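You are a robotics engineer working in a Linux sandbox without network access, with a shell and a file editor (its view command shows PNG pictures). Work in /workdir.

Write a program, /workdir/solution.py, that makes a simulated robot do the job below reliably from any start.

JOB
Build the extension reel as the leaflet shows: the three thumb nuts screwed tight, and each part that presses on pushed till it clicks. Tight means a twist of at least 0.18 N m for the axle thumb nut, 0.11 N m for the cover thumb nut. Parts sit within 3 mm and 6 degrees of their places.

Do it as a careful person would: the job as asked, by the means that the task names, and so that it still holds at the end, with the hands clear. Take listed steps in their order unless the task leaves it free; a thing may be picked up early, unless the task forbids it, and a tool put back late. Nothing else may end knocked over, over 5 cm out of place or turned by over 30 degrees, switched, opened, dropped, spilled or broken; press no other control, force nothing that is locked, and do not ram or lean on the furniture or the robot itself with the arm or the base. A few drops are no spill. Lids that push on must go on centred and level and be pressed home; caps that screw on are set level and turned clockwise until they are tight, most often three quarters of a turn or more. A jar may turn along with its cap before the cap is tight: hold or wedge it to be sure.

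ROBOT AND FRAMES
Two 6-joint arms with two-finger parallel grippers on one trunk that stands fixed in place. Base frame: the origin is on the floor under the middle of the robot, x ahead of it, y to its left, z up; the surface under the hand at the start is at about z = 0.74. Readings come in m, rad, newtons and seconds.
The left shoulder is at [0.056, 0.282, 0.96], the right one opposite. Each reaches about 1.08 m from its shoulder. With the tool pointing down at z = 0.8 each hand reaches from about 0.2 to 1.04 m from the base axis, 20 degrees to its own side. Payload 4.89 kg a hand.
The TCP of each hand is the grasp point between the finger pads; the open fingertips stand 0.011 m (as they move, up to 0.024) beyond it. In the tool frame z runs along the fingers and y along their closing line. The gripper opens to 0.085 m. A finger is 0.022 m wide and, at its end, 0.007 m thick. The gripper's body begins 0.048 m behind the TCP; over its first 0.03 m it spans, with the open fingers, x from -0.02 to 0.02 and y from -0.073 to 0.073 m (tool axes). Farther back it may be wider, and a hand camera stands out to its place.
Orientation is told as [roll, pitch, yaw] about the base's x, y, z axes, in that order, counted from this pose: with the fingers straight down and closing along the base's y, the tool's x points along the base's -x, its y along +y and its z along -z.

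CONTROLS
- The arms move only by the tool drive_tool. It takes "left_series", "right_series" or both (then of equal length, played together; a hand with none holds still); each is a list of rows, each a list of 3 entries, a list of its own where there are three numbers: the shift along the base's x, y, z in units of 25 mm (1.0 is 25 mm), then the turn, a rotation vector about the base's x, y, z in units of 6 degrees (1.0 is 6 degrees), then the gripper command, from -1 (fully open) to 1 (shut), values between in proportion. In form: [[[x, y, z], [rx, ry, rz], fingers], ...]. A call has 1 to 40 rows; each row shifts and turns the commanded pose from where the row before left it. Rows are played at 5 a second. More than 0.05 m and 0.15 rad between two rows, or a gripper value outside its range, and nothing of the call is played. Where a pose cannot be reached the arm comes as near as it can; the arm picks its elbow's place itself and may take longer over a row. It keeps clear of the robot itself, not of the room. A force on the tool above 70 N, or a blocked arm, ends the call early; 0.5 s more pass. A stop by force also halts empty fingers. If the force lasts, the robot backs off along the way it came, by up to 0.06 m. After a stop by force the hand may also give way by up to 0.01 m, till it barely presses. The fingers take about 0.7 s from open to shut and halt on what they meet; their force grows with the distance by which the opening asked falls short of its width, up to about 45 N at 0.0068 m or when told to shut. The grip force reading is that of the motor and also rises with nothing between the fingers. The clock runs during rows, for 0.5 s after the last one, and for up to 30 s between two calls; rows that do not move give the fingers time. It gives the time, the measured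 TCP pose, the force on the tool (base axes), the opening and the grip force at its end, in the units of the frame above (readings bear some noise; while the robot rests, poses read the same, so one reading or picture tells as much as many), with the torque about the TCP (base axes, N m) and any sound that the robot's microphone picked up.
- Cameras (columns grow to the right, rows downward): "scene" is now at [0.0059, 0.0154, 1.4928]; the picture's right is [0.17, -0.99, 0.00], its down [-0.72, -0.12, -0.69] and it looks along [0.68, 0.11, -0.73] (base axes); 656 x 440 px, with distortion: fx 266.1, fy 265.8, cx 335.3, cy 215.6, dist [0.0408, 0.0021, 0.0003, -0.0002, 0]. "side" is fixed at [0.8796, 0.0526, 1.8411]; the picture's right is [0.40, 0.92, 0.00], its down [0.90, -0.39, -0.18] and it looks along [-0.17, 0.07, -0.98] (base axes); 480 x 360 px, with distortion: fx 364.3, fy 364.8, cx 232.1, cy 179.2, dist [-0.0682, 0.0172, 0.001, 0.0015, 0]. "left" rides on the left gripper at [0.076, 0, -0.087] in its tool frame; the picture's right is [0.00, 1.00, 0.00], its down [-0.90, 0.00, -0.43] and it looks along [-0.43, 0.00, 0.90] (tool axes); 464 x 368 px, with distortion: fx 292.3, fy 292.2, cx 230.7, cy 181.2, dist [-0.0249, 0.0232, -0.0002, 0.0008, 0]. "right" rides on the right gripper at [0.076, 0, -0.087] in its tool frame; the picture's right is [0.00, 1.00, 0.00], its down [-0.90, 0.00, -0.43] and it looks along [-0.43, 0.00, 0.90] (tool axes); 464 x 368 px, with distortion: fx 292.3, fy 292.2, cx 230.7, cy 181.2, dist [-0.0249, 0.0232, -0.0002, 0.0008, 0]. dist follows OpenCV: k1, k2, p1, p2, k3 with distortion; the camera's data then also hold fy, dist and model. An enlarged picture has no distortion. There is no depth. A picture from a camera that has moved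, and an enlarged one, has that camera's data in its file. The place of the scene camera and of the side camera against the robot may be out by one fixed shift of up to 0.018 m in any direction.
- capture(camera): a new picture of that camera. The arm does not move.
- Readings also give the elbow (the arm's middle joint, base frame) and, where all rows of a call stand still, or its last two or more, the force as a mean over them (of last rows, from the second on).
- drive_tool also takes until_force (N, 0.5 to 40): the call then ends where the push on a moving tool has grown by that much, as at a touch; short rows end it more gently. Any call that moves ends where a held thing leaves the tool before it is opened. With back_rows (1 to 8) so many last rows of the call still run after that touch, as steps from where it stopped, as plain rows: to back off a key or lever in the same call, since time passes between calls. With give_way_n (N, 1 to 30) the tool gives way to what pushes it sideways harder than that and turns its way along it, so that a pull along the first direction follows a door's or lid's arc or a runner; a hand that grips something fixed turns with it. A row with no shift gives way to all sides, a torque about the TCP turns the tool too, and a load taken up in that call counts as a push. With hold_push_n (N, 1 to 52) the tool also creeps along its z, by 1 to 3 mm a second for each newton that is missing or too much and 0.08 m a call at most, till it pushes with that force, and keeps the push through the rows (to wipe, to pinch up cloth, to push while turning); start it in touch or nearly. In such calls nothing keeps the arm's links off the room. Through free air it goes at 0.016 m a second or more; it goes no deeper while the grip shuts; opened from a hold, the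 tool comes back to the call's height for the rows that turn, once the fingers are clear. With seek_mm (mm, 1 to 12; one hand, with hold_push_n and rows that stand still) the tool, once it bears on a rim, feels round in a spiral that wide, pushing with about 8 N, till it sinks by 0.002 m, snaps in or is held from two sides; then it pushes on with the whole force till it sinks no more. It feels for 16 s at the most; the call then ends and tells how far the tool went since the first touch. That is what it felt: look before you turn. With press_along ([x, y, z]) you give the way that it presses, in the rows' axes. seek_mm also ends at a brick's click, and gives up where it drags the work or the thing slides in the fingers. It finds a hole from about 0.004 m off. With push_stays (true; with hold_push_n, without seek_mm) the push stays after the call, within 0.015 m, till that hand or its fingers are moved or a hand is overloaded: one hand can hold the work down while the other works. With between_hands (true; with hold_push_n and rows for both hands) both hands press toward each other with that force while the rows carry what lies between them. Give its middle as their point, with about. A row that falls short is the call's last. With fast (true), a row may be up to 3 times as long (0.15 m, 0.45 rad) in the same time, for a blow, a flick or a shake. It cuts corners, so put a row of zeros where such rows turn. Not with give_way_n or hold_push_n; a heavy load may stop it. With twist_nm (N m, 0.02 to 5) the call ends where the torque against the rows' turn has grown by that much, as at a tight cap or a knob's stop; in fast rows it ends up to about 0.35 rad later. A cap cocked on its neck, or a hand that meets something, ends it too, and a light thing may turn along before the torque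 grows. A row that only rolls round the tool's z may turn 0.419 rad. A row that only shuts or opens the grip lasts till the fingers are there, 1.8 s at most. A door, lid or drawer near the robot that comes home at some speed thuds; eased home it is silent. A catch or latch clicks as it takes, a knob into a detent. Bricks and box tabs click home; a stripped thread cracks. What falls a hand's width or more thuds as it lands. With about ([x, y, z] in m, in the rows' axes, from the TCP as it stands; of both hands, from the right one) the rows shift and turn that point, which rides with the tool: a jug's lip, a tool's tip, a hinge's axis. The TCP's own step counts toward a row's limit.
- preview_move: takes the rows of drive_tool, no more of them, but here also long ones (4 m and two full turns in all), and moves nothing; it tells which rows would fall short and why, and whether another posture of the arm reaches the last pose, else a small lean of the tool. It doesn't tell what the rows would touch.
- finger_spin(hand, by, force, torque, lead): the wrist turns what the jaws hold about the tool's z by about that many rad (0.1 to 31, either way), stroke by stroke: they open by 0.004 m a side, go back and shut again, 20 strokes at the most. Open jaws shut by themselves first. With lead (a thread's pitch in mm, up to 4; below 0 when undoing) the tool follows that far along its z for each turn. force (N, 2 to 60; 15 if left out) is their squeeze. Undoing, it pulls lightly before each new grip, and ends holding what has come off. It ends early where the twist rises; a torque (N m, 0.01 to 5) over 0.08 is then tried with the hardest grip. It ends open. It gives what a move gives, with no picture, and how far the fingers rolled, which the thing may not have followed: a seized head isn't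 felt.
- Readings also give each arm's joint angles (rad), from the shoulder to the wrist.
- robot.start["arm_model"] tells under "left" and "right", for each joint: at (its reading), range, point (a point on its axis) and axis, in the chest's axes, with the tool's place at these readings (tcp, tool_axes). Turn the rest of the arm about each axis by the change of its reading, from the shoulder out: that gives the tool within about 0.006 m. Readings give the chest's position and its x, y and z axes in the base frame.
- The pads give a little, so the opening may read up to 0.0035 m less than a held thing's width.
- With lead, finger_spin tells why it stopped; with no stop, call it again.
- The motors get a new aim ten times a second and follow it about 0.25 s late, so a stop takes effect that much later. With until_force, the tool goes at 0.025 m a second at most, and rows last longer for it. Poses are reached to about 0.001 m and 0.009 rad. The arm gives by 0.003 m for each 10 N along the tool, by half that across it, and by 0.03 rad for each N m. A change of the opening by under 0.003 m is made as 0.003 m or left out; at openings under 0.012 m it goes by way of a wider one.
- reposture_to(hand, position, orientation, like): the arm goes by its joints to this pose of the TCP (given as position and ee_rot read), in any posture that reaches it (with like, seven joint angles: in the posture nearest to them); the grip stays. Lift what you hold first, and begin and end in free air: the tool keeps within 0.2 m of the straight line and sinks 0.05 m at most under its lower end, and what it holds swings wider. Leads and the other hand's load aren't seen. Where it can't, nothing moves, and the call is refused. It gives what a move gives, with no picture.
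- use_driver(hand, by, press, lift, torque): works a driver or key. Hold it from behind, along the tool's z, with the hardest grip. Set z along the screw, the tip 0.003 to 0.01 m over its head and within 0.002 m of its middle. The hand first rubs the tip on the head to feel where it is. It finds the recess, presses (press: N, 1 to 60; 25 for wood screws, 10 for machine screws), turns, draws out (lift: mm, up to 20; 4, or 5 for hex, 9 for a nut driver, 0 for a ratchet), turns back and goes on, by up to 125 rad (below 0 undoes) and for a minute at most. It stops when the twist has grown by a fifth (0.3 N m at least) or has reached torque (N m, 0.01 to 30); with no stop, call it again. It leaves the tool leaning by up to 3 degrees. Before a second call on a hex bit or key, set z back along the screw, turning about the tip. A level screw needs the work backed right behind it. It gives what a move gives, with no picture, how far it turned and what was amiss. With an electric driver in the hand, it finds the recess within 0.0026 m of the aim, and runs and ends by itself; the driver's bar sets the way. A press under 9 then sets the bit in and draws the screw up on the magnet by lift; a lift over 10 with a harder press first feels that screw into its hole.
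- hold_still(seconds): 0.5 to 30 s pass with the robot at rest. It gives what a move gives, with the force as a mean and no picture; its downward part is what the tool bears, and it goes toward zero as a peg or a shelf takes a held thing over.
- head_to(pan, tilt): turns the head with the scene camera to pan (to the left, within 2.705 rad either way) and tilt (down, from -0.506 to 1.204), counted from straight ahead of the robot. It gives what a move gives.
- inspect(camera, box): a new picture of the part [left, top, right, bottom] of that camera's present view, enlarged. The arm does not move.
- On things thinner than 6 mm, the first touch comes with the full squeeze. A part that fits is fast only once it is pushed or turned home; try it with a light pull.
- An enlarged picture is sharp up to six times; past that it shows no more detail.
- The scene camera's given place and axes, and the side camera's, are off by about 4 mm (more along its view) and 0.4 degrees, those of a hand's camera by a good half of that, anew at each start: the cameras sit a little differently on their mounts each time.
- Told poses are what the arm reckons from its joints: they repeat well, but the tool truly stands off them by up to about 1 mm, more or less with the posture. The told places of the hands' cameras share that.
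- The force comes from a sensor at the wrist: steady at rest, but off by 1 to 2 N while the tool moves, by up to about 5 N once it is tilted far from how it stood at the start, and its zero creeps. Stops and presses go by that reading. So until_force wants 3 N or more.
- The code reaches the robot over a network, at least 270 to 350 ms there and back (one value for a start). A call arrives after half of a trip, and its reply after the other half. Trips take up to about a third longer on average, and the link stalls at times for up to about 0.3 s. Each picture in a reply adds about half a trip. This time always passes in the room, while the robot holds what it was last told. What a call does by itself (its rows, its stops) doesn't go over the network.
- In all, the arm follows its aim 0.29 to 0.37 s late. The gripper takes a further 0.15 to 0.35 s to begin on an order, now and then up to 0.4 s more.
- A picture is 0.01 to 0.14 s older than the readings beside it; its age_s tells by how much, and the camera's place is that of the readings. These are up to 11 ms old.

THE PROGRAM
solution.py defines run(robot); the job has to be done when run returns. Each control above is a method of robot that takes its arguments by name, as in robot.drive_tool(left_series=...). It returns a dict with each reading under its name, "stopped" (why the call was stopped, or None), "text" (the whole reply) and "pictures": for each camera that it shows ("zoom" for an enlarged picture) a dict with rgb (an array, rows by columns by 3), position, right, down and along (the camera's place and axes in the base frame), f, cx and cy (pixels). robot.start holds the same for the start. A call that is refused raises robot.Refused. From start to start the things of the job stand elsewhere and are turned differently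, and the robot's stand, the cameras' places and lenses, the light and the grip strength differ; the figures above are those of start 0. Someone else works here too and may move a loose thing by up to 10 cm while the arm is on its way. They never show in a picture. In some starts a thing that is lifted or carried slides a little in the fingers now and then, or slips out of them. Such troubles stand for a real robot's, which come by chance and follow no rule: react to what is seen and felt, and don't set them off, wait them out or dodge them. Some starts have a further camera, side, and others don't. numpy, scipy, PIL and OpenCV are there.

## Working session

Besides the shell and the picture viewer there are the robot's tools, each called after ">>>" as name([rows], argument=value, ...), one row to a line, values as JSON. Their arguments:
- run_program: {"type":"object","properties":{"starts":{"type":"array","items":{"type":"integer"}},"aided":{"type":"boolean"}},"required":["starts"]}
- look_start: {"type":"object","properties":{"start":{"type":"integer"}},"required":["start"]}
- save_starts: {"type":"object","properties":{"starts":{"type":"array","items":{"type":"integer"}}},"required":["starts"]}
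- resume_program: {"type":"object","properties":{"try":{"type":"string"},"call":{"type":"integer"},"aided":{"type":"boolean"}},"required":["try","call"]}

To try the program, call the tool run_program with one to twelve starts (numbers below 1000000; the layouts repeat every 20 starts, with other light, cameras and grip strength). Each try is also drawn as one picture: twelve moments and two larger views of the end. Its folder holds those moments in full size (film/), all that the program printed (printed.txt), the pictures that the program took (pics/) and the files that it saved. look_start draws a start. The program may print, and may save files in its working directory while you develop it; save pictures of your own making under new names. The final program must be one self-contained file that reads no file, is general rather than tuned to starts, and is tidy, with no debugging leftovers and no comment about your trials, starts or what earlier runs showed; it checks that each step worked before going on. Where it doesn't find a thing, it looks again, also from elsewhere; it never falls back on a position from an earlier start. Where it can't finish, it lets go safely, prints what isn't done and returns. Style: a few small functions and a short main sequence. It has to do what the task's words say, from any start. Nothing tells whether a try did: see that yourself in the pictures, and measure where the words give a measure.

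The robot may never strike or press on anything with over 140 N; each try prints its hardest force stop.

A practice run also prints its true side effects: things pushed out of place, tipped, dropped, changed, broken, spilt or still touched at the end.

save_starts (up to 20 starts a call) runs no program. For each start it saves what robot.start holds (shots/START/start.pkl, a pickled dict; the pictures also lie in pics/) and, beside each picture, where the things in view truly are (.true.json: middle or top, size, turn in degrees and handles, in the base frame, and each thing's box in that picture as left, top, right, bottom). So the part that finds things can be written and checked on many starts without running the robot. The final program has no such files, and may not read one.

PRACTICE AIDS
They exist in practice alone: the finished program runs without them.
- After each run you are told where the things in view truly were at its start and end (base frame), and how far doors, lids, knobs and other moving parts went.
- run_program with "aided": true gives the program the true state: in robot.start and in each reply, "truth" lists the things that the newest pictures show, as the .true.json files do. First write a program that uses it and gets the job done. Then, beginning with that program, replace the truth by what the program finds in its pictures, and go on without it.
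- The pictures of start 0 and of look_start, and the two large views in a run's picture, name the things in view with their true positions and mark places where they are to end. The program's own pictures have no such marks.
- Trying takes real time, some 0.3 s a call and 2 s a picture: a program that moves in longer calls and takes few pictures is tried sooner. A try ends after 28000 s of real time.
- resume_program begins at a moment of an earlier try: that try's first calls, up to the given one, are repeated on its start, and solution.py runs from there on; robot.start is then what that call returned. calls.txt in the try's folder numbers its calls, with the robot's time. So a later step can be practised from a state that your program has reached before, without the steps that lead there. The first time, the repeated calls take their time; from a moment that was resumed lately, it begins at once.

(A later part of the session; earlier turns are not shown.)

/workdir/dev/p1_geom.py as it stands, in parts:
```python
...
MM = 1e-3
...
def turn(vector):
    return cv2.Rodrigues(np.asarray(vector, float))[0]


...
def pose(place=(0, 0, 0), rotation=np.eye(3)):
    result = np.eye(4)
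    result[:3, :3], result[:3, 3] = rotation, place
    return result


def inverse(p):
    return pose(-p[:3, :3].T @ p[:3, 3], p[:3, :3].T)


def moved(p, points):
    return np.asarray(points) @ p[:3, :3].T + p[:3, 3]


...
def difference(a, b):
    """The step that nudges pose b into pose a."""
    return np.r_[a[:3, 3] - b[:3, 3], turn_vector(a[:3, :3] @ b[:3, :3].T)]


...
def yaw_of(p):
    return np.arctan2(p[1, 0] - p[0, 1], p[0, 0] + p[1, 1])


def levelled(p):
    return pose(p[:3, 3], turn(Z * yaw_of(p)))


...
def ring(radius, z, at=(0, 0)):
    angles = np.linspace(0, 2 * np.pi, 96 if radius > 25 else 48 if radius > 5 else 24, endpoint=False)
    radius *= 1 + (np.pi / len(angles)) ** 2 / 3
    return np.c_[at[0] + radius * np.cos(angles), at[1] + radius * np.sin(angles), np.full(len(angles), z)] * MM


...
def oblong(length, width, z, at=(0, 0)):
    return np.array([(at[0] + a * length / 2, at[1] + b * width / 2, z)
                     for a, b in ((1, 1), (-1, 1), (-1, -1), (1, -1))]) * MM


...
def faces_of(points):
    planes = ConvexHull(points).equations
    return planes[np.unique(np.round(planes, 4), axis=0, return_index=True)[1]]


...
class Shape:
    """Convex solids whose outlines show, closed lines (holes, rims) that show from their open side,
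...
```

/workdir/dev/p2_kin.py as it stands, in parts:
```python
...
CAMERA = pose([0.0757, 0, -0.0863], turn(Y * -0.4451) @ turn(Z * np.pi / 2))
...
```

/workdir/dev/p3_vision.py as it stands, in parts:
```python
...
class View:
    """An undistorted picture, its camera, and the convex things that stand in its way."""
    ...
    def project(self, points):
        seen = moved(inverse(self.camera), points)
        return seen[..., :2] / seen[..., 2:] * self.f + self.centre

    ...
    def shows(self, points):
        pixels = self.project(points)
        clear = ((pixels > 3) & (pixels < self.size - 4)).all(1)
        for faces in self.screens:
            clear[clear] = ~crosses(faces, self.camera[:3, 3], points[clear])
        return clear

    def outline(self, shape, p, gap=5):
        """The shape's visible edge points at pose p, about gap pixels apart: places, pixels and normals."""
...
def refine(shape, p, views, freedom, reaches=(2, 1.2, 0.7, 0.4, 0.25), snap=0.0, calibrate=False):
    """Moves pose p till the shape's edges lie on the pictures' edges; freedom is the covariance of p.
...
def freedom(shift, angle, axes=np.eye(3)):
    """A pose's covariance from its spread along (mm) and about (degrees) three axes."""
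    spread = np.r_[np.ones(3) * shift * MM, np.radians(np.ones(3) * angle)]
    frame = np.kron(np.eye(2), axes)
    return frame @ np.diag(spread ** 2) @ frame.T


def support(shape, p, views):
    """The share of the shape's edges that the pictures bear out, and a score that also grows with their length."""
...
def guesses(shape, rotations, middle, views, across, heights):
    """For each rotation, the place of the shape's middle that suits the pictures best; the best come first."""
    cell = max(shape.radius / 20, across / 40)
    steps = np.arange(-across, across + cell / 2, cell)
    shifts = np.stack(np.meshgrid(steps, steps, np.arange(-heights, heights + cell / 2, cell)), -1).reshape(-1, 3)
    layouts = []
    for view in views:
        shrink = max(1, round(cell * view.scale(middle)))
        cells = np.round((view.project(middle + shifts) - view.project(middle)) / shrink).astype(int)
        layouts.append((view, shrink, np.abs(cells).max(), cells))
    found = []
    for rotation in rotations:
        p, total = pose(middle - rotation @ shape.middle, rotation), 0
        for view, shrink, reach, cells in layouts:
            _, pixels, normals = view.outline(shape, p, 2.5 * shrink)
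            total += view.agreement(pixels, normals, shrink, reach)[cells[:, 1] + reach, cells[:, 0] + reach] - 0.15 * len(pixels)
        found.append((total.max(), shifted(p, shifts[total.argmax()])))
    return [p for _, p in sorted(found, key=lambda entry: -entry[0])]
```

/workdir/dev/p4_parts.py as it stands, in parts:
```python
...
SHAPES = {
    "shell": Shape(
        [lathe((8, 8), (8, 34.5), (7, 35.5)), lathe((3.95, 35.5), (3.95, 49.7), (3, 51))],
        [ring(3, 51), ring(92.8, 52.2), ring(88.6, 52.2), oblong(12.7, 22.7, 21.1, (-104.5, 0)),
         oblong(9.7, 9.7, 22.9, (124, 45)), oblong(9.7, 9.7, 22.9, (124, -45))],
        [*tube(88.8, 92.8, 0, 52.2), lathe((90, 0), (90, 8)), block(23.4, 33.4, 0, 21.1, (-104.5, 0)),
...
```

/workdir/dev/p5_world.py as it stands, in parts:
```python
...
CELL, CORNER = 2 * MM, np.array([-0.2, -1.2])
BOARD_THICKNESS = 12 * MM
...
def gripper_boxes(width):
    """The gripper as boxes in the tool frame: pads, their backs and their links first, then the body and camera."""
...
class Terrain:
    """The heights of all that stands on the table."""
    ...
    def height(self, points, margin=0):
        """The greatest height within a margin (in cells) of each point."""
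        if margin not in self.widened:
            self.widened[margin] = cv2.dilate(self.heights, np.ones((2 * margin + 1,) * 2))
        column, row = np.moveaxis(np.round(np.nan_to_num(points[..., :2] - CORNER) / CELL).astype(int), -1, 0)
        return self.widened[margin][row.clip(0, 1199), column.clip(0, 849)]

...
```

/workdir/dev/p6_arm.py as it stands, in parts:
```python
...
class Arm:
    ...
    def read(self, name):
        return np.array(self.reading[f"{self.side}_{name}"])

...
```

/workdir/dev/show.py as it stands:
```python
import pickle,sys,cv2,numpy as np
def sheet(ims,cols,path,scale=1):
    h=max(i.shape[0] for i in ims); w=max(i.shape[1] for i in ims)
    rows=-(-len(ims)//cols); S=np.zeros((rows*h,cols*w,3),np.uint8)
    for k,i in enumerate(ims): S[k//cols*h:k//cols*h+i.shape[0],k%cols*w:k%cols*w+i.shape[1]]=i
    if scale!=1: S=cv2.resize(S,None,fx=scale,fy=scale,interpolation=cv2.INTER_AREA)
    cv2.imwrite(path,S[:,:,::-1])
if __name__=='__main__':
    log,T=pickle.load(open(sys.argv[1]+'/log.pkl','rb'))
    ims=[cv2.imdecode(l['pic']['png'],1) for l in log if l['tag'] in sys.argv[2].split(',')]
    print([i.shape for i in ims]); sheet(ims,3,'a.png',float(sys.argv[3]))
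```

View /workdir/a.png

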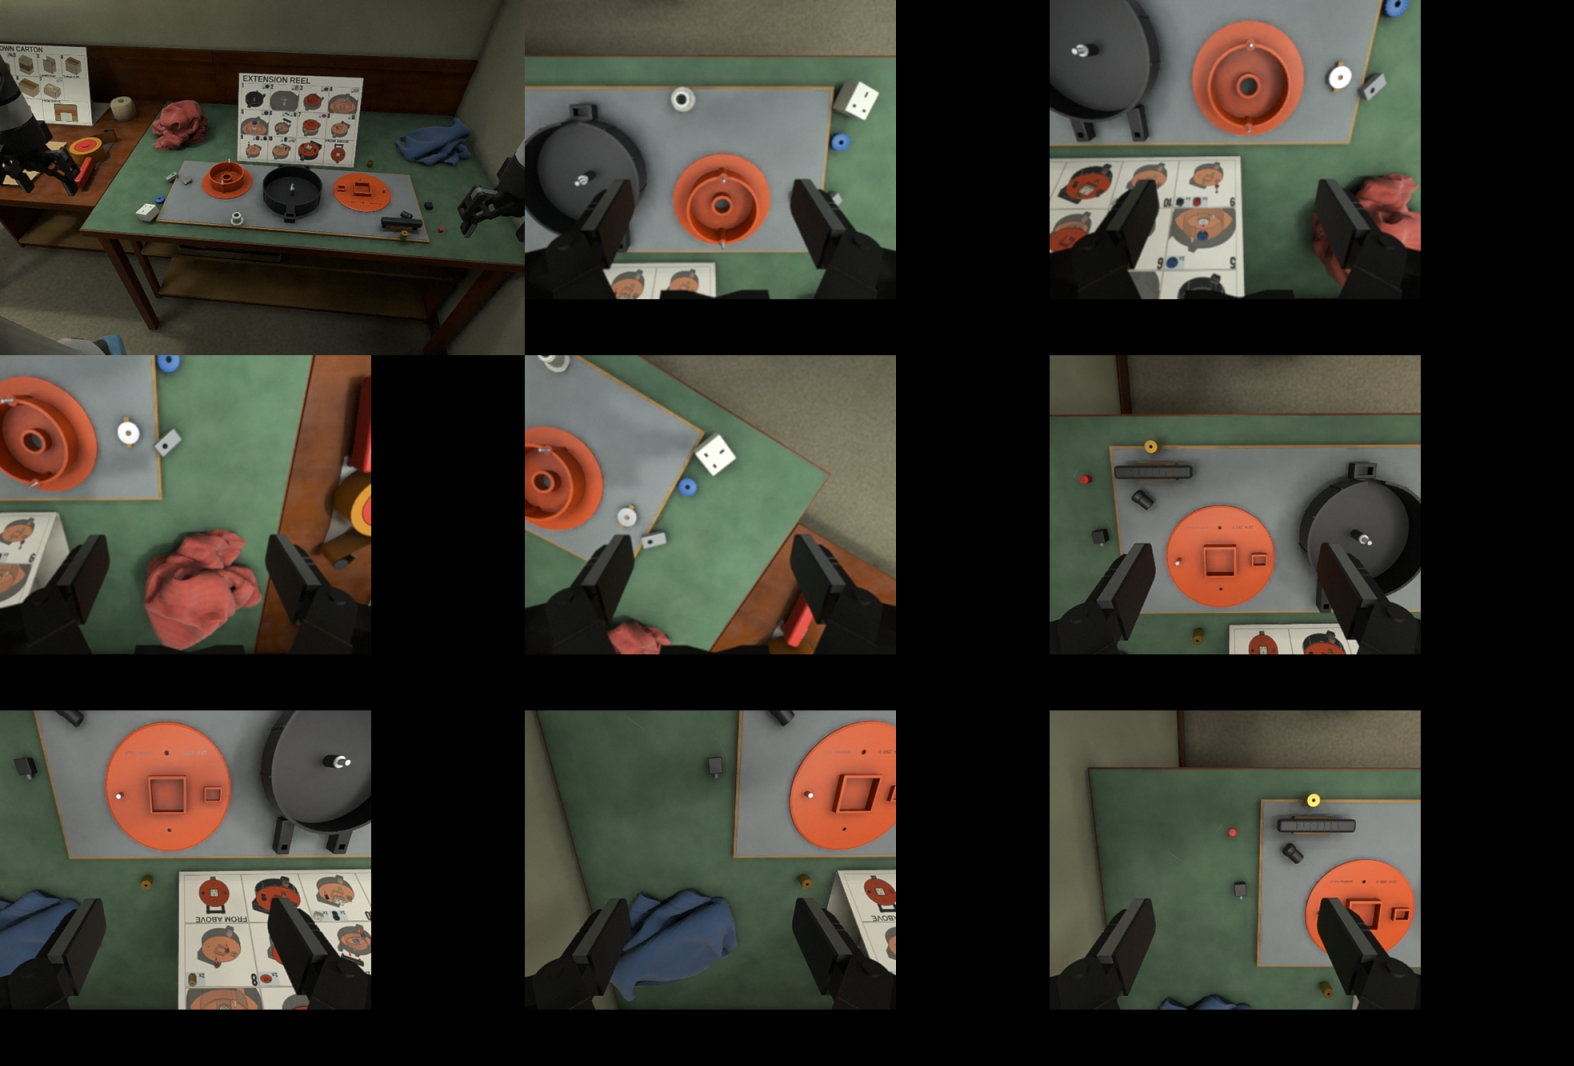

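>>> run_program(starts=[22,23,24,28,30,35,37,39], aided=true)

```text
start 22: the program ran to its end; ended at 233 s after 129 calls; force stops 0; side effects: none; picture: runs/007_start22/film.png
truly, at the start (base frame, m): bearing bush middle [0.707, 0.353, 0.753], turned 19.0 degrees; reel drum middle [0.762, 0.135, 0.781], turned -169.0 degrees; axle washer middle [0.733, 0.287, 0.761], turned -90.0 degrees; drum cover middle [0.738, -0.295, 0.763], turned -90.0 degrees; axle thumb nut middle [0.62, 0.056, 0.759], turned -109.0 degrees; lead guide middle [0.876, 0.292, 0.746], turned 163.0 degrees; cover thumb nut middle [0.632, -0.429, 0.764], turned -118.0 degrees; cover thumb nut middle [0.809, -0.441, 0.764], turned 36.0 degrees; thermal cutout middle [0.69, -0.486, 0.748], turned 5.0 degrees; reset button middle [0.676, -0.413, 0.758], turned 112.0 degrees; socket module middle [0.802, 0.28, 0.766], turned 4.0 degrees; crank grip middle [0.632, -0.499, 0.75], turned -174.0 degrees; carrying handle middle [0.588, -0.39, 0.772], turned -90.0 degrees; reel shell middle [0.703, -0.07, 0.778], turned -90.0 degrees; reel parts board middle [0.698, -0.07, 0.755], turned -90.0 degrees
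truly, at the end (base frame, m): bearing bush middle [0.707, 0.353, 0.753], turned 19.0 degrees; reel drum middle [0.762, 0.135, 0.781], turned -169.0 degrees; axle washer middle [0.733, 0.287, 0.761], turned -90.0 degrees; drum cover middle [0.738, -0.295, 0.763], turned -90.0 degrees; axle thumb nut middle [0.62, 0.056, 0.759], turned -109.0 degrees; lead guide middle [0.876, 0.292, 0.746], turned 163.0 degrees; cover thumb nut middle [0.632, -0.429, 0.764], turned -118.0 degrees; cover thumb nut middle [0.809, -0.441, 0.764], turned 36.0 degrees; thermal cutout middle [0.69, -0.486, 0.748], turned 5.0 degrees; reset button middle [0.676, -0.413, 0.758], turned 112.0 degrees; socket module middle [0.802, 0.28, 0.766], turned 4.0 degrees; crank grip middle [0.632, -0.499, 0.75], turned -174.0 degrees; carrying handle middle [0.588, -0.39, 0.772], turned -90.0 degrees
real 174.5167956352234

start 23: the program ran to its end; ended at 227 s after 130 calls; force stops 0; side effects: none; picture: runs/007_start23/film.png
truly, at the start (base frame, m): bearing bush middle [0.518, 0.18, 0.765], turned -30.0 degrees; reel drum middle [0.693, 0.1, 0.781], turned -90.0 degrees; axle washer middle [0.683, 0.237, 0.761], turned -90.0 degrees; drum cover middle [0.688, -0.345, 0.763], turned -90.0 degrees; axle thumb nut middle [0.543, 0.305, 0.747], turned 53.0 degrees; lead guide middle [0.508, 0.259, 0.758], turned -109.0 degrees; cover thumb nut middle [0.5, -0.473, 0.764], turned -11.0 degrees; cover thumb nut middle [0.528, -0.265, 0.764], turned -100.0 degrees; thermal cutout middle [0.61, -0.499, 0.76], turned -128.0 degrees; reset button middle [0.856, -0.53, 0.746], turned -128.0 degrees; socket module middle [0.542, 0.073, 0.766], turned -71.0 degrees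; crank grip middle [0.695, -0.468, 0.763], turned 24.0 degrees; carrying handle middle [0.52, -0.532, 0.753], turned -5.0 degrees; reel shell middle [0.653, -0.12, 0.778], turned -90.0 degrees; reel parts board middle [0.648, -0.12, 0.755], turned -90.0 degrees
truly, at the end (base frame, m): bearing bush middle [0.518, 0.18, 0.765], turned -30.0 degrees; reel drum middle [0.693, 0.1, 0.781], turned -90.0 degrees; axle washer middle [0.683, 0.237, 0.761], turned -90.0 degrees; drum cover middle [0.688, -0.345, 0.763], turned -90.0 degrees; axle thumb nut middle [0.543, 0.305, 0.747], turned 53.0 degrees; lead guide middle [0.508, 0.259, 0.758], turned -109.0 degrees; cover thumb nut middle [0.5, -0.473, 0.764], turned -11.0 degrees; cover thumb nut middle [0.528, -0.265, 0.764], turned -100.0 degrees; thermal cutout middle [0.61, -0.499, 0.76], turned -128.0 degrees; reset button middle [0.856, -0.53, 0.746], turned -128.0 degrees; socket module middle [0.542, 0.073, 0.766], turned -71.0 degrees; crank grip middle [0.695, -0.468, 0.763], turned 24.0 degrees; carrying handle middle [0.52, -0.532, 0.753], turned -5.0 degrees; reel shell middle [0.653, -0.12, 0.778], turned -90.0 degrees; reel parts board middle [0.648, -0.12, 0.755], turned -90.0 degrees
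real 172.998961687088

start 24: the program ran to its end; ended at 233 s after 129 calls; force stops 0; side effects: none; picture: runs/007_start24/film.png
truly, at the start (base frame, m): bearing bush middle [0.889, 0.462, 0.753], turned 82.0 degrees; reel drum middle [0.639, 0.27, 0.781], turned 160.0 degrees; axle washer middle [0.783, 0.387, 0.761], turned -90.0 degrees; drum cover middle [0.802, -0.176, 0.763], turned 94.0 degrees; axle thumb nut middle [0.697, 0.446, 0.747], turned -125.0 degrees; lead guide middle [0.916, 0.281, 0.746], turned -14.0 degrees; cover thumb nut middle [0.754, -0.421, 0.752], turned -63.0 degrees; cover thumb nut middle [0.943, -0.25, 0.752], turned 94.0 degrees; thermal cutout middle [0.947, -0.317, 0.748], turned 42.0 degrees; reset button middle [0.627, -0.087, 0.758], turned -46.0 degrees; socket module middle [0.624, 0.428, 0.766], turned -7.0 degrees; crank grip middle [0.677, -0.343, 0.763], turned 25.0 degrees; carrying handle middle [0.623, -0.187, 0.762], turned -177.0 degrees; reel shell middle [0.753, 0.03, 0.778], turned -90.0 degrees; reel parts board middle [0.748, 0.03, 0.755], turned -90.0 degrees
truly, at the end (base frame, m): bearing bush middle [0.889, 0.462, 0.753], turned 82.0 degrees; reel drum middle [0.639, 0.27, 0.781], turned 160.0 degrees; axle washer middle [0.783, 0.387, 0.761], turned -90.0 degrees; drum cover middle [0.802, -0.176, 0.763], turned 94.0 degrees; axle thumb nut middle [0.697, 0.446, 0.747], turned -125.0 degrees; lead guide middle [0.916, 0.281, 0.746], turned -14.0 degrees; cover thumb nut middle [0.754, -0.421, 0.752], turned -63.0 degrees; cover thumb nut middle [0.943, -0.25, 0.752], turned 94.0 degrees; thermal cutout middle [0.947, -0.317, 0.748], turned 42.0 degrees; reset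 button middle [0.627, -0.087, 0.758], turned -46.0 degrees; socket module middle [0.624, 0.428, 0.766], turned -7.0 degrees; crank grip middle [0.677, -0.343, 0.763], turned 25.0 degrees; carrying handle middle [0.623, -0.187, 0.762], turned -177.0 degrees
real 176.15312719345093

start 28: the program ran to its end; ended at 238 s after 130 calls; force stops 0; side effects: none; picture: runs/007_start28/film.png
truly, at the start (base frame, m): bearing bush middle [0.63, 0.269, 0.765], turned -150.0 degrees; reel drum middle [0.793, 0.15, 0.781], turned -90.0 degrees; axle washer middle [0.783, 0.287, 0.761], turned -90.0 degrees; drum cover middle [0.788, -0.295, 0.763], turned -90.0 degrees; axle thumb nut middle [0.61, 0.337, 0.754], turned -169.0 degrees; lead guide middle [0.801, 0.356, 0.746], turned 48.0 degrees; cover thumb nut middle [0.603, -0.266, 0.764], turned 102.0 degrees; cover thumb nut middle [0.861, -0.492, 0.75], turned -179.0 degrees; thermal cutout middle [0.676, -0.501, 0.748], turned -47.0 degrees; reset button middle [0.888, -0.41, 0.758], turned 105.0 degrees; socket module middle [0.645, 0.14, 0.766], turned -170.0 degrees; crank grip middle [0.717, -0.502, 0.75], turned -162.0 degrees; carrying handle middle [0.616, -0.361, 0.762], turned -141.0 degrees; reel shell middle [0.753, -0.07, 0.778], turned -90.0 degrees; reel parts board middle [0.748, -0.07, 0.755], turned -90.0 degrees
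truly, at the end (base frame, m): bearing bush middle [0.63, 0.269, 0.765], turned -150.0 degrees; reel drum middle [0.793, 0.15, 0.781], turned -90.0 degrees; axle washer middle [0.783, 0.287, 0.761], turned -90.0 degrees; drum cover middle [0.788, -0.295, 0.763], turned -90.0 degrees; axle thumb nut middle [0.61, 0.337, 0.754], turned -169.0 degrees; lead guide middle [0.801, 0.356, 0.746], turned 48.0 degrees; cover thumb nut middle [0.603, -0.266, 0.764], turned 102.0 degrees; cover thumb nut middle [0.861, -0.492, 0.75], turned -179.0 degrees; thermal cutout middle [0.676, -0.501, 0.748], turned -47.0 degrees; reset button middle [0.888, -0.41, 0.758], turned 105.0 degrees; socket module middle [0.645, 0.14, 0.766], turned -170.0 degrees; crank grip middle [0.717, -0.502, 0.75], turned -162.0 degrees; carrying handle middle [0.616, -0.361, 0.762], turned -141.0 degrees
real 177.60244607925415

start 30: the program ran to its end; ended at 237 s after 129 calls; force stops 0; side effects: none; picture: runs/007_start30/film.png
truly, at the start (base frame, m): bearing bush middle [0.663, 0.462, 0.753], turned 157.0 degrees; reel drum middle [0.843, 0.25, 0.781], turned -90.0 degrees; axle washer middle [0.833, 0.387, 0.761], turned -90.0 degrees; drum cover middle [0.838, -0.195, 0.763], turned -90.0 degrees; axle thumb nut middle [0.959, 0.43, 0.753], turned 92.0 degrees; lead guide middle [0.883, 0.424, 0.758], turned 72.0 degrees; cover thumb nut middle [0.662, -0.107, 0.764], turned -18.0 degrees; cover thumb nut middle [0.863, -0.413, 0.75], turned -12.0 degrees; thermal cutout middle [0.993, -0.261, 0.748], turned 80.0 degrees; reset button middle [0.667, -0.182, 0.758], turned 170.0 degrees; socket module middle [0.671, 0.319, 0.766], turned -15.0 degrees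; crank grip middle [0.946, -0.401, 0.75], turned -124.0 degrees; carrying handle middle [0.684, -0.382, 0.76], turned 125.0 degrees; reel shell middle [0.803, 0.03, 0.778], turned -90.0 degrees; reel parts board middle [0.798, 0.03, 0.755], turned -90.0 degrees
truly, at the end (base frame, m): bearing bush middle [0.663, 0.462, 0.753], turned 157.0 degrees; reel drum middle [0.843, 0.25, 0.781], turned -90.0 degrees; axle washer middle [0.833, 0.387, 0.761], turned -90.0 degrees; drum cover middle [0.838, -0.195, 0.763], turned -90.0 degrees; axle thumb nut middle [0.959, 0.43, 0.753], turned 92.0 degrees; lead guide middle [0.883, 0.424, 0.758], turned 72.0 degrees; cover thumb nut middle [0.662, -0.107, 0.764], turned -18.0 degrees; cover thumb nut middle [0.863, -0.413, 0.75], turned -12.0 degrees; thermal cutout middle [0.993, -0.261, 0.748], turned 80.0 degrees; reset button middle [0.667, -0.182, 0.758], turned 170.0 degrees; socket module middle [0.671, 0.319, 0.766], turned -15.0 degrees; crank grip middle [0.946, -0.401, 0.75], turned -124.0 degrees; carrying handle middle [0.684, -0.382, 0.76], turned 125.0 degrees
real 177.32865166664124

start 35: the program ran to its end; ended at 241 s after 129 calls; force stops 0; side effects: none; picture: runs/007_start35/film.png
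truly, at the start (base frame, m): bearing bush middle [0.701, 0.41, 0.753], turned -97.0 degrees; reel drum middle [0.843, 0.2, 0.781], turned -90.0 degrees; axle washer middle [0.833, 0.337, 0.761], turned -90.0 degrees; drum cover middle [0.838, -0.245, 0.763], turned -90.0 degrees; axle thumb nut middle [0.847, 0.396, 0.747], turned 63.0 degrees; lead guide middle [0.903, 0.388, 0.754], turned 178.0 degrees; cover thumb nut middle [0.958, -0.286, 0.752], turned 81.0 degrees; cover thumb nut middle [0.884, -0.441, 0.752], turned 89.0 degrees; thermal cutout middle [0.801, -0.458, 0.748], turned 15.0 degrees; reset button middle [0.747, -0.462, 0.747], turned 178.0 degrees; socket module middle [0.66, 0.164, 0.766], turned 39.0 degrees; crank grip middle [0.976, -0.376, 0.75], turned 0.0 degrees; carrying handle middle [0.669, -0.272, 0.762], turned -19.0 degrees; reel shell middle [0.803, -0.02, 0.778], turned -90.0 degrees; reel parts board middle [0.798, -0.02, 0.755], turned -90.0 degrees
truly, at the end (base frame, m): bearing bush middle [0.701, 0.41, 0.753], turned -97.0 degrees; reel drum middle [0.843, 0.2, 0.781], turned -90.0 degrees; axle washer middle [0.833, 0.337, 0.761], turned -90.0 degrees; drum cover middle [0.838, -0.245, 0.763], turned -90.0 degrees; axle thumb nut middle [0.847, 0.396, 0.747], turned 63.0 degrees; lead guide middle [0.903, 0.388, 0.754], turned 178.0 degrees; cover thumb nut middle [0.958, -0.286, 0.752], turned 81.0 degrees; cover thumb nut middle [0.884, -0.441, 0.752], turned 89.0 degrees; thermal cutout middle [0.801, -0.458, 0.748], turned 15.0 degrees; reset button middle [0.747, -0.462, 0.747], turned 178.0 degrees; socket module middle [0.66, 0.164, 0.766], turned 39.0 degrees; crank grip middle [0.976, -0.376, 0.75],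 turned 0.0 degrees; carrying handle middle [0.669, -0.272, 0.762], turned -19.0 degrees
real 177.3912229537964

start 37: the program ran to its end; ended at 245 s after 129 calls; force stops 0; side effects: none; picture: runs/007_start37/film.png
truly, at the start (base frame, m): bearing bush middle [0.915, 0.439, 0.753], turned -53.0 degrees; reel drum middle [0.644, 0.246, 0.781], turned 5.0 degrees; axle washer middle [0.783, 0.387, 0.761], turned -90.0 degrees; drum cover middle [0.788, -0.195, 0.763], turned -90.0 degrees; axle thumb nut middle [0.842, 0.191, 0.759], turned -33.0 degrees; lead guide middle [0.879, 0.369, 0.758], turned 103.0 degrees; cover thumb nut middle [0.913, -0.215, 0.752], turned 19.0 degrees; cover thumb nut middle [0.936, -0.287, 0.75], turned -79.0 degrees; thermal cutout middle [0.771, -0.427, 0.748], turned 106.0 degrees; reset button middle [0.948, -0.312, 0.746], turned 63.0 degrees; socket module middle [0.629, 0.452, 0.761], turned -132.0 degrees; crank grip middle [0.715, -0.352, 0.762], turned 156.0 degrees; carrying handle middle [0.839, -0.425, 0.756], turned -118.0 degrees; reel shell middle [0.753, 0.03, 0.778], turned -90.0 degrees; reel parts board middle [0.748, 0.03, 0.755], turned -90.0 degrees
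truly, at the end (base frame, m): bearing bush middle [0.915, 0.439, 0.753], turned -53.0 degrees; reel drum middle [0.644, 0.246, 0.781], turned 5.0 degrees; axle washer middle [0.783, 0.387, 0.761], turned -90.0 degrees; drum cover middle [0.788, -0.195, 0.763], turned -90.0 degrees; axle thumb nut middle [0.842, 0.191, 0.759], turned -33.0 degrees; lead guide middle [0.879, 0.369, 0.758], turned 103.0 degrees; cover thumb nut middle [0.913, -0.215, 0.752], turned 19.0 degrees; cover thumb nut middle [0.936, -0.287, 0.75], turned -79.0 degrees; thermal cutout middle [0.771, -0.427, 0.748], turned 106.0 degrees; reset button middle [0.948, -0.312, 0.746], turned 63.0 degrees; socket module middle [0.629, 0.452, 0.761], turned -132.0 degrees; crank grip middle [0.715, -0.352, 0.762], turned 156.0 degrees; carrying handle middle [0.839, -0.425, 0.756], turned -118.0 degrees
real 183.71311020851135

start 39: the program ran to its end; ended at 227 s after 129 calls; force stops 0; side effects: none; picture: runs/007_start39/film.png
truly, at the start (base frame, m): bearing bush middle [0.63, 0.411, 0.753], turned -83.0 degrees; reel drum middle [0.743, 0.2, 0.781], turned -90.0 degrees; axle washer middle [0.733, 0.337, 0.761], turned -90.0 degrees; drum cover middle [0.71, -0.248, 0.763], turned 180.0 degrees; axle thumb nut middle [0.57, 0.329, 0.759], turned 88.0 degrees; lead guide middle [0.875, 0.418, 0.746], turned 145.0 degrees; cover thumb nut middle [0.872, -0.343, 0.752], turned -16.0 degrees; cover thumb nut middle [0.583, -0.178, 0.764], turned 95.0 degrees; thermal cutout middle [0.85, -0.447, 0.748], turned 114.0 degrees; reset button middle [0.7, -0.461, 0.746], turned -179.0 degrees; socket module middle [0.603, 0.161, 0.766], turned -59.0 degrees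; crank grip middle [0.527, -0.323, 0.75], turned -171.0 degrees; carrying handle middle [0.585, -0.392, 0.762], turned -3.0 degrees; reel shell middle [0.703, -0.02, 0.778], turned -90.0 degrees; reel parts board middle [0.698, -0.02, 0.755], turned -90.0 degrees
truly, at the end (base frame, m): bearing bush middle [0.63, 0.411, 0.753], turned -83.0 degrees; reel drum middle [0.743, 0.2, 0.781], turned -90.0 degrees; axle washer middle [0.733, 0.337, 0.761], turned -90.0 degrees; drum cover middle [0.71, -0.248, 0.763], turned 180.0 degrees; axle thumb nut middle [0.57, 0.329, 0.759], turned 88.0 degrees; lead guide middle [0.875, 0.418, 0.746], turned 145.0 degrees; cover thumb nut middle [0.872, -0.343, 0.752], turned -16.0 degrees; cover thumb nut middle [0.583, -0.178, 0.764], turned 95.0 degrees; thermal cutout middle [0.85, -0.447, 0.748], turned 114.0 degrees; reset button middle [0.7, -0.461, 0.746], turned -179.0 degrees; socket module middle [0.603, 0.161, 0.766], turned -59.0 degrees; crank grip middle [0.527, -0.323, 0.75], turned -171.0 degrees; carrying handle middle [0.585, -0.392, 0.762], turned -3.0 degrees
real 169.2294316291809
```

```bash
cd /workdir; cat > dev/off.py <<'E'
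import pickle,sys,time,glob
sys.path.insert(0,'/workdir/dev')
from show import sheet
exec(''.join(open(f).read() for f in sorted(glob.glob('/workdir/dev/p[1-6]_*.py'))))
np.set_printoptions(precision=2,suppress=True,linewidth=200)
RUNS=sorted(glob.glob('/workdir/runs/00[67]_start*'),key=lambda r:r[-2:])
def load(r):
    log,T=pickle.load(open(r+'/log.pkl','rb'))
    b=np.array([t for t in T if 'board' in t['name']][0]['centre'])*[1,1,0]+[0,0,.752]
    return log,T,b
def mk(l,mount=np.eye(4),width=.085):
    p=dict(l['pic']); p['rgb']=cv2.imdecode(p['png'],1); v=View(p,mount); v.rgb=p['rgb']
    if l['side']!='scene':
        v.hand=v.told@inverse(CAMERA); v.screens=[faces_of(moved(v.hand,b)) for b in gripper_boxes(width)[:6]]
    return v
def draw(v,items,im=None,z=1):
    im=(v.rgb if im is None else im).copy()
    if z!=1: im=cv2.resize(im,None,fx=z,fy=z,interpolation=cv2.INTER_CUBIC)
    for sh,p in items:
        for x,y in v.outline(sh,p,4)[1]: im[int(round((y+.5)*z-.5)),int(round((x+.5)*z-.5))]=(255,255,0) 
    return im
E
cat > dev/t1.py <<'E'
exec(open('/workdir/dev/off.py').read())
sh=SHAPES['shell']; out={}
station=Shape([],[oblong(300,800,0,(5,0)),ring(92.8,52.2),ring(88.6,52.2)])
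for r in RUNS:
    log,T,b=load(r); t=time.time(); v=mk(log[0])
    c=[guesses(sh,[np.eye(3)],np.array([x,y,.78]),[v],.04,0)[0] for x in np.arange(.5,1,.08) for y in np.arange(-.4,.41,.08)]
    c=[refine(station,p,[v],freedom([10,10,.1],[.1,.1,2]),(15,8)) for p in c]
    s=np.array([support(station,p,[v]) for p in c]); o=np.argsort(-s[:,1]); p=c[o[0]]
    far=[k for k in o if np.linalg.norm(c[k][:3,3]-p[:3,3])>.03][0]
    print(r[-2:],(p[:3,3]-b)*1e3,s[o[0]],s[far],'%.1fs'%(time.time()-t))
    for side in('left','right'):
        t=time.time(); V=[mk(l) for l in log if l['tag']=='cal' and l['side']==side]
        q=guesses(sh,[np.eye(3)],moved(p,sh.middle),[V[1]],.035,0)[0]
        q=refine(sh,q,[V[1]],freedom([5,5,1],[.1,.1,2]),(6,3,1.5)); q0=q
        q=refine(sh,q,V,freedom(5,[.02,.02,2]),(1.5,1),snap=4*MM,calibrate=True)
        q=refine(sh,q,V,freedom(5,[.02,.02,2]),(1,.7,.5,.3,.3),calibrate=True)
        m=inverse(V[0].told)@V[0].camera; d=difference(m,np.eye(4)); out[r,side]=(m,q)
        print('   ',side,(q0[:3,3]-b)*1e3,(q[:3,3]-b)*1e3,np.degrees(yaw_of(q)).round(2),'mount',d[:3]*1e3,np.degrees(d[3:]),'sup %.2f'%support(sh,q,V)[0],'%.1fs'%(time.time()-t))
pickle.dump(out,open('/workdir/dev/cal.pkl','wb'))
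E
sed -i 's/np.ones(3) \* shift \* MM/np.ones(3) * shift * MM/' dev/p3_vision.py; python3 dev/t1.py
```

```text
20 [-0.08 -5.82 -2.09] [  0.71 230.58] [  0.53 147.85] 0.4s
    left [ 2.35 -1.71 -1.41] [-3.62 -0.08 -1.52] 1.32 mount [0.16 1.41 1.59] [ 0.65 -0.15 -0.1 ] sup 0.59 0.6s
    right [-4.05  0.69 -0.61] [-4.87 -0.79 -3.  ] -1.0 mount [-1.55  2.76  1.6 ] [1.68 0.17 0.21] sup 0.58 0.6s
22 [-12.3    4.98  -2.1 ] [  0.65 191.67] [  0.53 117.68] 0.4s
    left [-6.07  1.7  -1.  ] [-3.98 -0.32 -0.32] -0.06 mount [-2.47  0.5  -0.85] [0.21 0.06 0.12] sup 0.70 0.8s
    right [-2.99  1.63 -1.31] [-5.42  0.8   1.14] 0.19 mount [-1.09  1.63  2.28] [ 0.23 -0.03 -0.05] sup 0.75 0.7s
23 [-0.84 -0.86 -2.09] [  0.64 191.96] [  0.48 108.15] 0.4s
    left [ 1.56  0.75 -2.09] [-4.57  0.73  0.1 ] -0.06 mount [-0.92 -0.31 -1.53] [0.09 0.02 0.1 ] sup 0.72 0.7s
    right [-3.24 -1.56 -3.45] [-5.92 -0.48 -4.87] -0.31 mount [ 1.   -2.33  0.  ] [0.08 0.21 0.1 ] sup 0.75 0.8s
24 [ 1.58  7.05 -2.1 ] [  0.68 202.29] [  0.49 118.78] 0.4s
    left [-0.78 -7.04 -2.05] [-4.13 -2.92 -0.14] 0.16 mount [-0.67 -1.52 -0.42] [0.25 0.02 0.03] sup 0.54 0.6s
    right [-6.05  2.47 -0.24] [-4.53  0.41 -2.69] -0.16 mount [-1.32 -2.63 -2.59] [0.07 0.12 0.15] sup 0.72 0.7s
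26 [18.26 -0.54 -2.1 ] [  0.67 187.69] [  0.52 120.85] 0.4s
    left [-4.86  0.44 -4.58] [-5.99  0.16 -6.14] 0.1 mount [-1.69 -2.09  0.45] [-0.08  0.13  0.05] sup 0.76 0.7s
    right [ 8.52  3.39 -1.92] [ 4.5   1.13 -3.59] -0.96 mount [-1.21 -0.9  -0.99] [ 0.03 -0.09 -0.05] sup 0.23 0.6s
28 [-15.85   3.06  -2.1 ] [  0.66 196.02] [  0.48 112.92] 0.4s
    left [-7.2   2.8  -0.72] [-4.38 -0.23 -0.54] -0.12 mount [-1.31  2.54  2.32] [-0.09 -0.   -0.08] sup 0.76 0.7s
    right [-5.09 -2.52 -0.91] [-5.81  0.71 -0.27] -0.26 mount [ 1.98 -0.35  0.04] [-0.01  0.11  0.08] sup 0.76 0.7s
30 [ 0.22 10.51 -2.1 ] [  0.64 228.02] [  0.46 131.39] 0.5s
    left [-6.23 -0.73 -1.62] [-4.99 -0.11 -1.17] 0.08 mount [0.64 0.13 0.24] [-0.2   0.12  0.06] sup 0.76 0.7s
    right [ 2.77  2.83 -2.14] [-2.94  1.75 -1.85] -0.55 mount [-0.86 -2.1  -1.34] [0.09 0.1  0.12] sup 0.46 0.7s
35 [ 9.87  6.17 -2.09] [  0.71 237.32] [  0.56 169.09] 0.5s
    left [-4.17  4.78 -2.48] [-4.9   0.86 -1.14] -0.0 mount [-3.06  1.67 -0.09] [ 0.   -0.19 -0.01] sup 0.78 0.8s
    right [ 0.22  1.82 -1.81] [-4.03 -1.1  -0.33] -1.23 mount [ 0.49 -1.59 -0.51] [-0.01 -0.01 -0.04] sup 0.49 0.7s
37 [-7.23  5.94 -2.1 ] [  0.67 201.29] [  0.52 133.07] 0.4s
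    left [-7.88 -0.94 -1.01] [-4.87 -0.1  -1.78] 0.04 mount [-2.1   1.    3.03] [-0.02 -0.03 -0.04] sup 0.76 0.7s
    right [-4.76  1.3  -2.09] [-6.03  0.39  1.76] -0.01 mount [-1.64  3.71  1.12] [0.12 0.2  0.18] sup 0.78 0.8s
39 [-6.59  6.78 -2.09] [  0.66 197.65] [  0.46 103.03] 0.5s
    left [-6.97 -1.74 -1.53] [-5.8  -0.66  1.4 ] -0.09 mount [-0.96  2.43  2.43] [0.13 0.   0.04] sup 0.74 0.6s
    right [-3.07  2.47 -1.26] [-4.07  0.66 -2.32] -0.01 mount [-1.28 -2.38 -0.33] [-0.04  0.03  0.16] sup 0.74 0.9s
```

```bash
cd /workdir; cat > dev/t2.py <<'E'
exec(open('/workdir/dev/off.py').read())
cal=pickle.load(open('dev/cal.pkl','rb')); ims=[]
for r,side in((RUNS[4],'right'),(RUNS[8],'right')):
    log,T,b=load(r); m,q=cal[r,side]
    V=[mk(l,m) for l in log if l['tag']=='cal' and l['side']==side]
    for k in (1,0,3,5): 
        v=V[k]; ims.append(draw(v,[(SHAPES['shell'],q)],(255*(v.rgb/255)**.7).astype('u1')))
sheet(ims,4,'a.png')
E
python3 dev/t2.py
```

```text
(no output)
```

View /workdir/a.png

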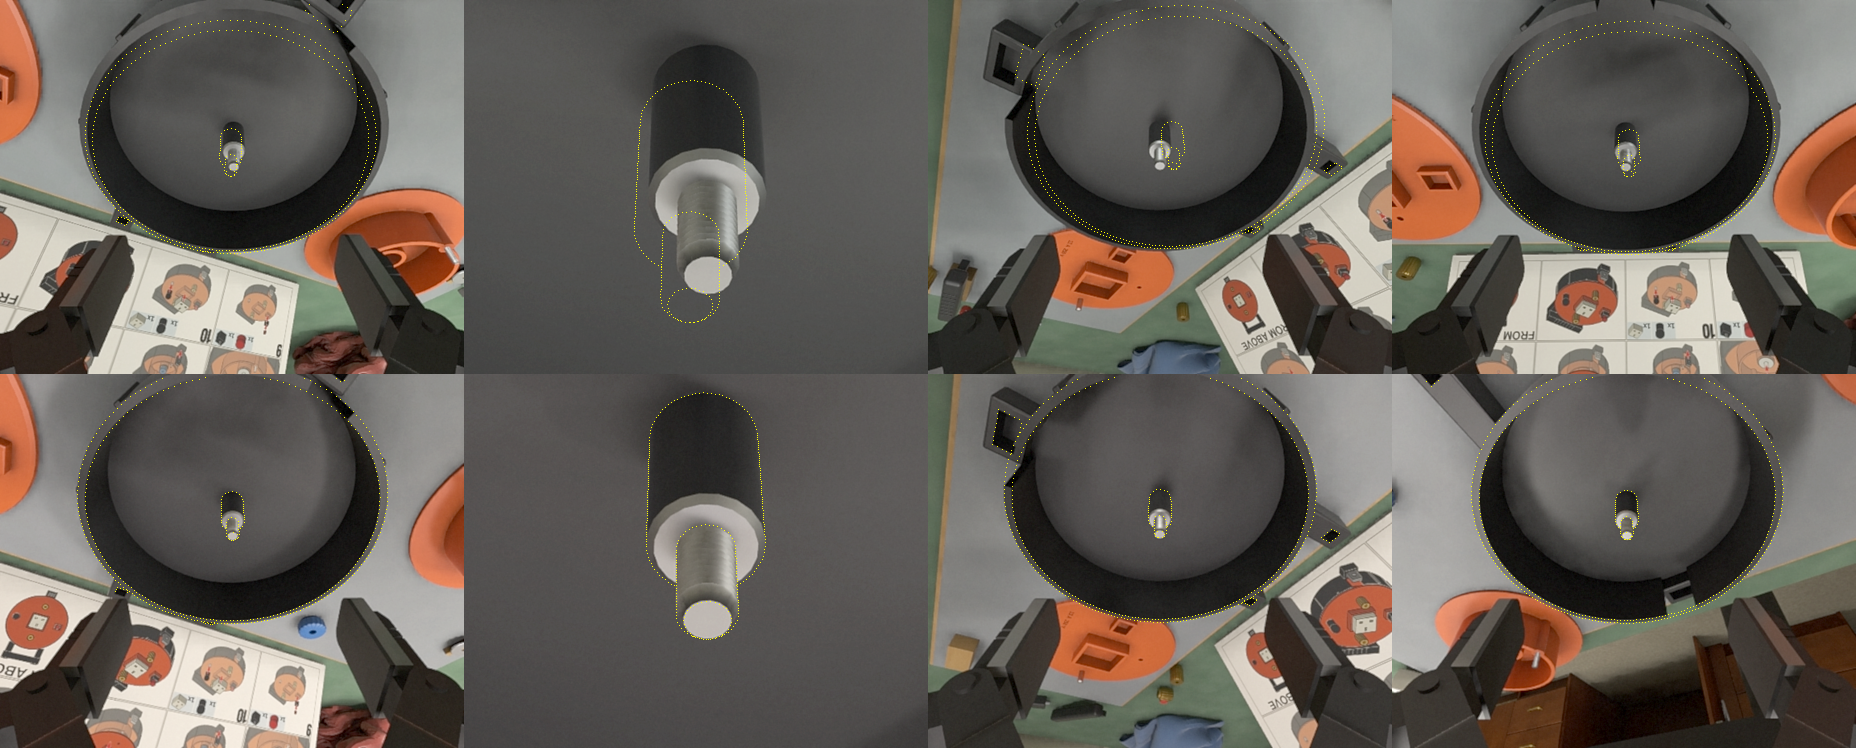

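```bash
cd /workdir; sed -i 's/\[ring(3, 51), ring(92.8, 52.2)/[ring(3, 51), ring(7, 35.5), ring(92.8, 52.2)/' dev/p4_parts.py
python3 - <<'E'
s=open('/workdir/dev/t1.py').read()
a=s.index("        q=guesses(sh"); b=s.index("        m=inverse(V[0]")
s=s[:a]+"""        q=pose([*p[:2,3],.752]); q0=q
        for snap in (25,3): q=refine(sh,q,V[::2],freedom([20,20,.1],[.02,.02,.02]),(2,1.2,.7),snap=snap*MM,calibrate=True)
        for v in V[1::2]: v.camera=v.told@inverse(V[0].told)@V[0].camera
        q=refine(sh,levelled(pose([*q[:2,3],.752])),V,freedom([5,5,.02],[.02,.02,2]),(2,1.4,1,.7,.5,.3,.3),calibrate=True)
"""+s[b:]
s=s.replace("    print(r[-2:],(p","    0 and print(r[-2:],(p")
open('/workdir/dev/t1.py','w').write(s)
E
python3 dev/t1.py
```

```text
    left [-0.08 -5.82  0.  ] [-5.06  0.19  0.  ] -0.16 mount [-1.97 -0.43  2.91] [0.03 0.18 0.05] sup 0.80 1.3s
    right [-0.08 -5.82  0.  ] [-4.83 -0.79  0.  ] 0.03 mount [-0.6  -0.61  6.85] [ 0.17 -0.12 -0.05] sup 0.78 1.2s
    left [-12.3    4.98   0.  ] [-3.99 -0.32  0.  ] -0.05 mount [-2.5   0.78 -1.11] [0.23 0.07 0.11] sup 0.71 1.1s
    right [-12.3    4.98   0.  ] [-5.43  0.8   0.  ] 0.21 mount [-1.11  0.97  3.12] [ 0.27 -0.02 -0.06] sup 0.76 1.1s
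    left [-0.84 -0.86  0.  ] [-4.57  0.72  0.  ] -0.06 mount [-0.9  -0.42 -1.48] [0.09 0.01 0.1 ] sup 0.72 1.2s
    right [-0.84 -0.86  0.  ] [-5.97 -0.45 -0.  ] -0.31 mount [ 0.98  0.85 -3.6 ] [0.06 0.21 0.09] sup 0.76 1.1s
    left [1.58 7.05 0.  ] [-4.97 -0.94  0.  ] 0.11 mount [ 0.22 -3.53 -1.84] [-0.03  0.15  0.07] sup 0.76 1.1s
    right [1.58 7.05 0.  ] [-4.56  0.43 -0.  ] -0.17 mount [-1.33 -0.87 -4.57] [0.06 0.12 0.15] sup 0.73 1.2s
    left [18.26 -0.54  0.  ] [-6.02  0.16 -0.  ] 0.16 mount [-1.73  2.07 -4.06] [-0.06  0.15  0.02] sup 0.77 1.3s
    right [18.26 -0.54  0.  ] [-4.59 -0.26  0.  ] 0.01 mount [-1.44 -1.27  1.02] [0.09 0.19 0.27] sup 0.78 1.0s
    left [-15.85   3.06   0.  ] [-4.38 -0.23 -0.  ] -0.08 mount [-1.38  2.92  1.9 ] [-0.08  0.02 -0.11] sup 0.77 1.2s
    right [-15.85   3.06   0.  ] [-5.82  0.7  -0.  ] -0.27 mount [ 1.98 -0.17 -0.18] [0.   0.11 0.09] sup 0.77 1.1s
    left [ 0.22 10.51  0.  ] [-4.96 -0.1  -0.  ] 0.11 mount [ 0.58  0.62 -0.61] [-0.26  0.14  0.04] sup 0.76 1.1s
    right [ 0.22 10.51  0.  ] [-4.53  1.55  0.  ] 0.04 mount [-0.45  0.21  1.67] [0.31 0.02 0.01] sup 0.77 1.0s
    left [9.87 6.17 0.  ] [-4.9   0.81 -0.  ] 0.01 mount [-3.02  2.41 -0.94] [-0.   -0.2  -0.03] sup 0.79 1.2s
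    right [9.87 6.17 0.  ] [-5.54 -1.23  0.  ] -0.14 mount [ 1.41 -1.38  3.98] [-0.07  0.   -0.19] sup 0.78 1.0s
    left [-7.23  5.94  0.  ] [-4.86 -0.11 -0.  ] 0.06 mount [-2.14  2.26  1.69] [ 0.01 -0.01 -0.05] sup 0.76 1.1s
    right [-7.23  5.94  0.  ] [-6.04  0.4   0.  ] 0.01 mount [-1.67  2.52  2.4 ] [0.13 0.22 0.17] sup 0.79 1.2s
    left [-6.59  6.78  0.  ] [-5.82 -0.67  0.  ] -0.08 mount [-0.97  1.45  3.45] [0.13 0.01 0.03] sup 0.75 1.2s
    right [-6.59  6.78  0.  ] [-4.08  0.66 -0.  ] -0.06 mount [-1.22 -0.84 -2.06] [-0.04  0.    0.2 ] sup 0.75 1.1s
```

```bash
cd /workdir; cat > dev/t3.py <<'E'
exec(open('/workdir/dev/off.py').read())
cal=pickle.load(open('dev/cal.pkl','rb')); ims=[]; W={}
def oddness(views,places):
    board=places['board']; ter=Terrain(places)
    grid=moved(board,np.stack(np.meshgrid(np.arange(.25,-.2,-CELL),np.arange(.6,-.6,-CELL),0,indexing='ij'),-1)[:,:,0])
    inside=(np.abs(moved(inverse(board),grid)[...,:2])<[.15,.4]).all(2)
    grid[...,2]-=BOARD_THICKNESS*~inside
    maps=[];orth=[]
    for v in views:
        flat=cv2.remap(np.log(v.image+8),v.project(grid).astype('f4'),None,cv2.INTER_LINEAR)
        seen=v.shows(grid.reshape(-1,3)).reshape(inside.shape)&(ter.height(grid,2)<board[2,3]+MM)
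        seen[seen]=ter.in_sight(v.camera[:3,3],grid[seen])
        seen=cv2.erode(seen.astype('u1'),np.ones((5,5)))>0
        odd=np.full(inside.shape,np.nan); dd=np.full(flat.shape,np.nan)
        for region in (inside&seen,~inside&seen):
            if region.sum()<500: continue
            filled=np.where(region[...,None],flat,np.median(flat[region],0))
            ground=cv2.medianBlur((filled*45).astype('u1'),41)/45+.5/45
            d=flat-ground; dd[region]=d[region]
        maps.append(dd); orth.append(np.where(seen[...,None],flat,np.nan))
    return np.array(maps),np.array(orth),grid
def in_sight(self,eyes,targets):
    rays=targets[...,None,:]+(eyes-targets)[...,None,:]*np.linspace(.2,1,24)[:,None]**2
    return (rays[...,2]>self.height(rays)).all(-1)
Terrain.in_sight=in_sight
if __name__=='__main__':
  for r in RUNS:
    log,T,b=load(r); t=time.time(); q=cal[r,'left'][1]
    V=[mk(l,cal[r,l['side']][0]) for l in log if l['tag']=='survey']
    board=refine(SHAPES['board'],levelled(q),V,freedom([10,10,.02],[.02,.02,2]),(10,5,3,2))
    lf=SHAPES['leaflet']
    for across in (.06,.015):
        g=guesses(lf,[turn(Z*a) for a in np.radians(np.arange(-6,7,1.5))],moved(board@pose([.176,.04,-.012]),lf.middle) if across==.06 else moved(g,lf.middle),V,across,0)[0]
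    g=refine(lf,g,V,freedom([10,10,.02],[.02,.02,2]),(10,5,3,2))
    tl=[t for t in T if 'leaflet' in t['name']]
    print(r[-2:],(board[:3,3]-b)*1e3,np.degrees(yaw_of(board)).round(2),'leaf',(g[:3,3]-b)*1e3,np.degrees(yaw_of(g)).round(1),[( (np.array(t['centre'])-b)*1e3,t.get('yaw')) for t in tl],np.array(support(lf,g,V)),'%.1f'%(time.time()-t))
    places=dict(board=board,shell=q,leaflet=g); W[r]=places
    M,O,grid=oddness(V,places)
    import warnings; warnings.simplefilter('ignore')
    ims.append(np.nan_to_num(128+200*np.nanmedian(M,0)).clip(0,255).astype('u1'))
  sheet(ims,2,'a.png',1.4); pickle.dump(W,open('dev/places.pkl','wb'))
E
sed -i 's|cell = max(shape.radius / 20, across / 40)|cell = across / 12|' dev/p3_vision.py; python3 dev/t3.py
```

```text
20 [-0.92 -0.04 -0.  ] 0.02 leaf [175.82  13.66 -12.02] -1.6 [] [  0.91 381.89] 0.4
22 [-0.73 -1.61 -0.  ] -0.21 leaf [177.86   1.02 -12.02] -0.4 [] [  0.9  388.09] 0.4
23 [-1.58 -0.38 -0.  ] -0.07 leaf [181.04   9.96 -12.02] 0.0 [] [  0.9  386.76] 0.4
24 [-1.96 -1.89 -0.  ] -0.04 leaf [178.27  -0.73 -12.02] -0.0 [] [  0.92 387.05] 0.4
26 [-2.54  0.74 -0.  ] 0.15 leaf [175.92  -0.55 -12.02] 0.8 [] [  0.91 384.56] 0.4
28 [-2.2  -0.97 -0.  ] -0.07 leaf [174.55  14.92 -12.02] -2.3 [] [  0.91 360.66] 0.4
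30 [-1.26 -0.46 -0.  ] 0.12 leaf [182.91  15.32 -12.02] -1.0 [] [  0.92 373.69] 0.4
35 [-2.5 -0.3 -0. ] -0.01 leaf [179.26  -1.98 -12.02] 3.3 [] [  0.89 368.82] 0.4
37 [-2.2  -0.31 -0.  ] -0.06 leaf [171.87  48.12 -12.02] -0.3 [] [  0.92 396.78] 0.4
39 [-0.8  -2.95 -0.  ] 0.14 leaf [178.14  -0.76 -12.02] 0.2 [] [  0.9  391.26] 0.4
```

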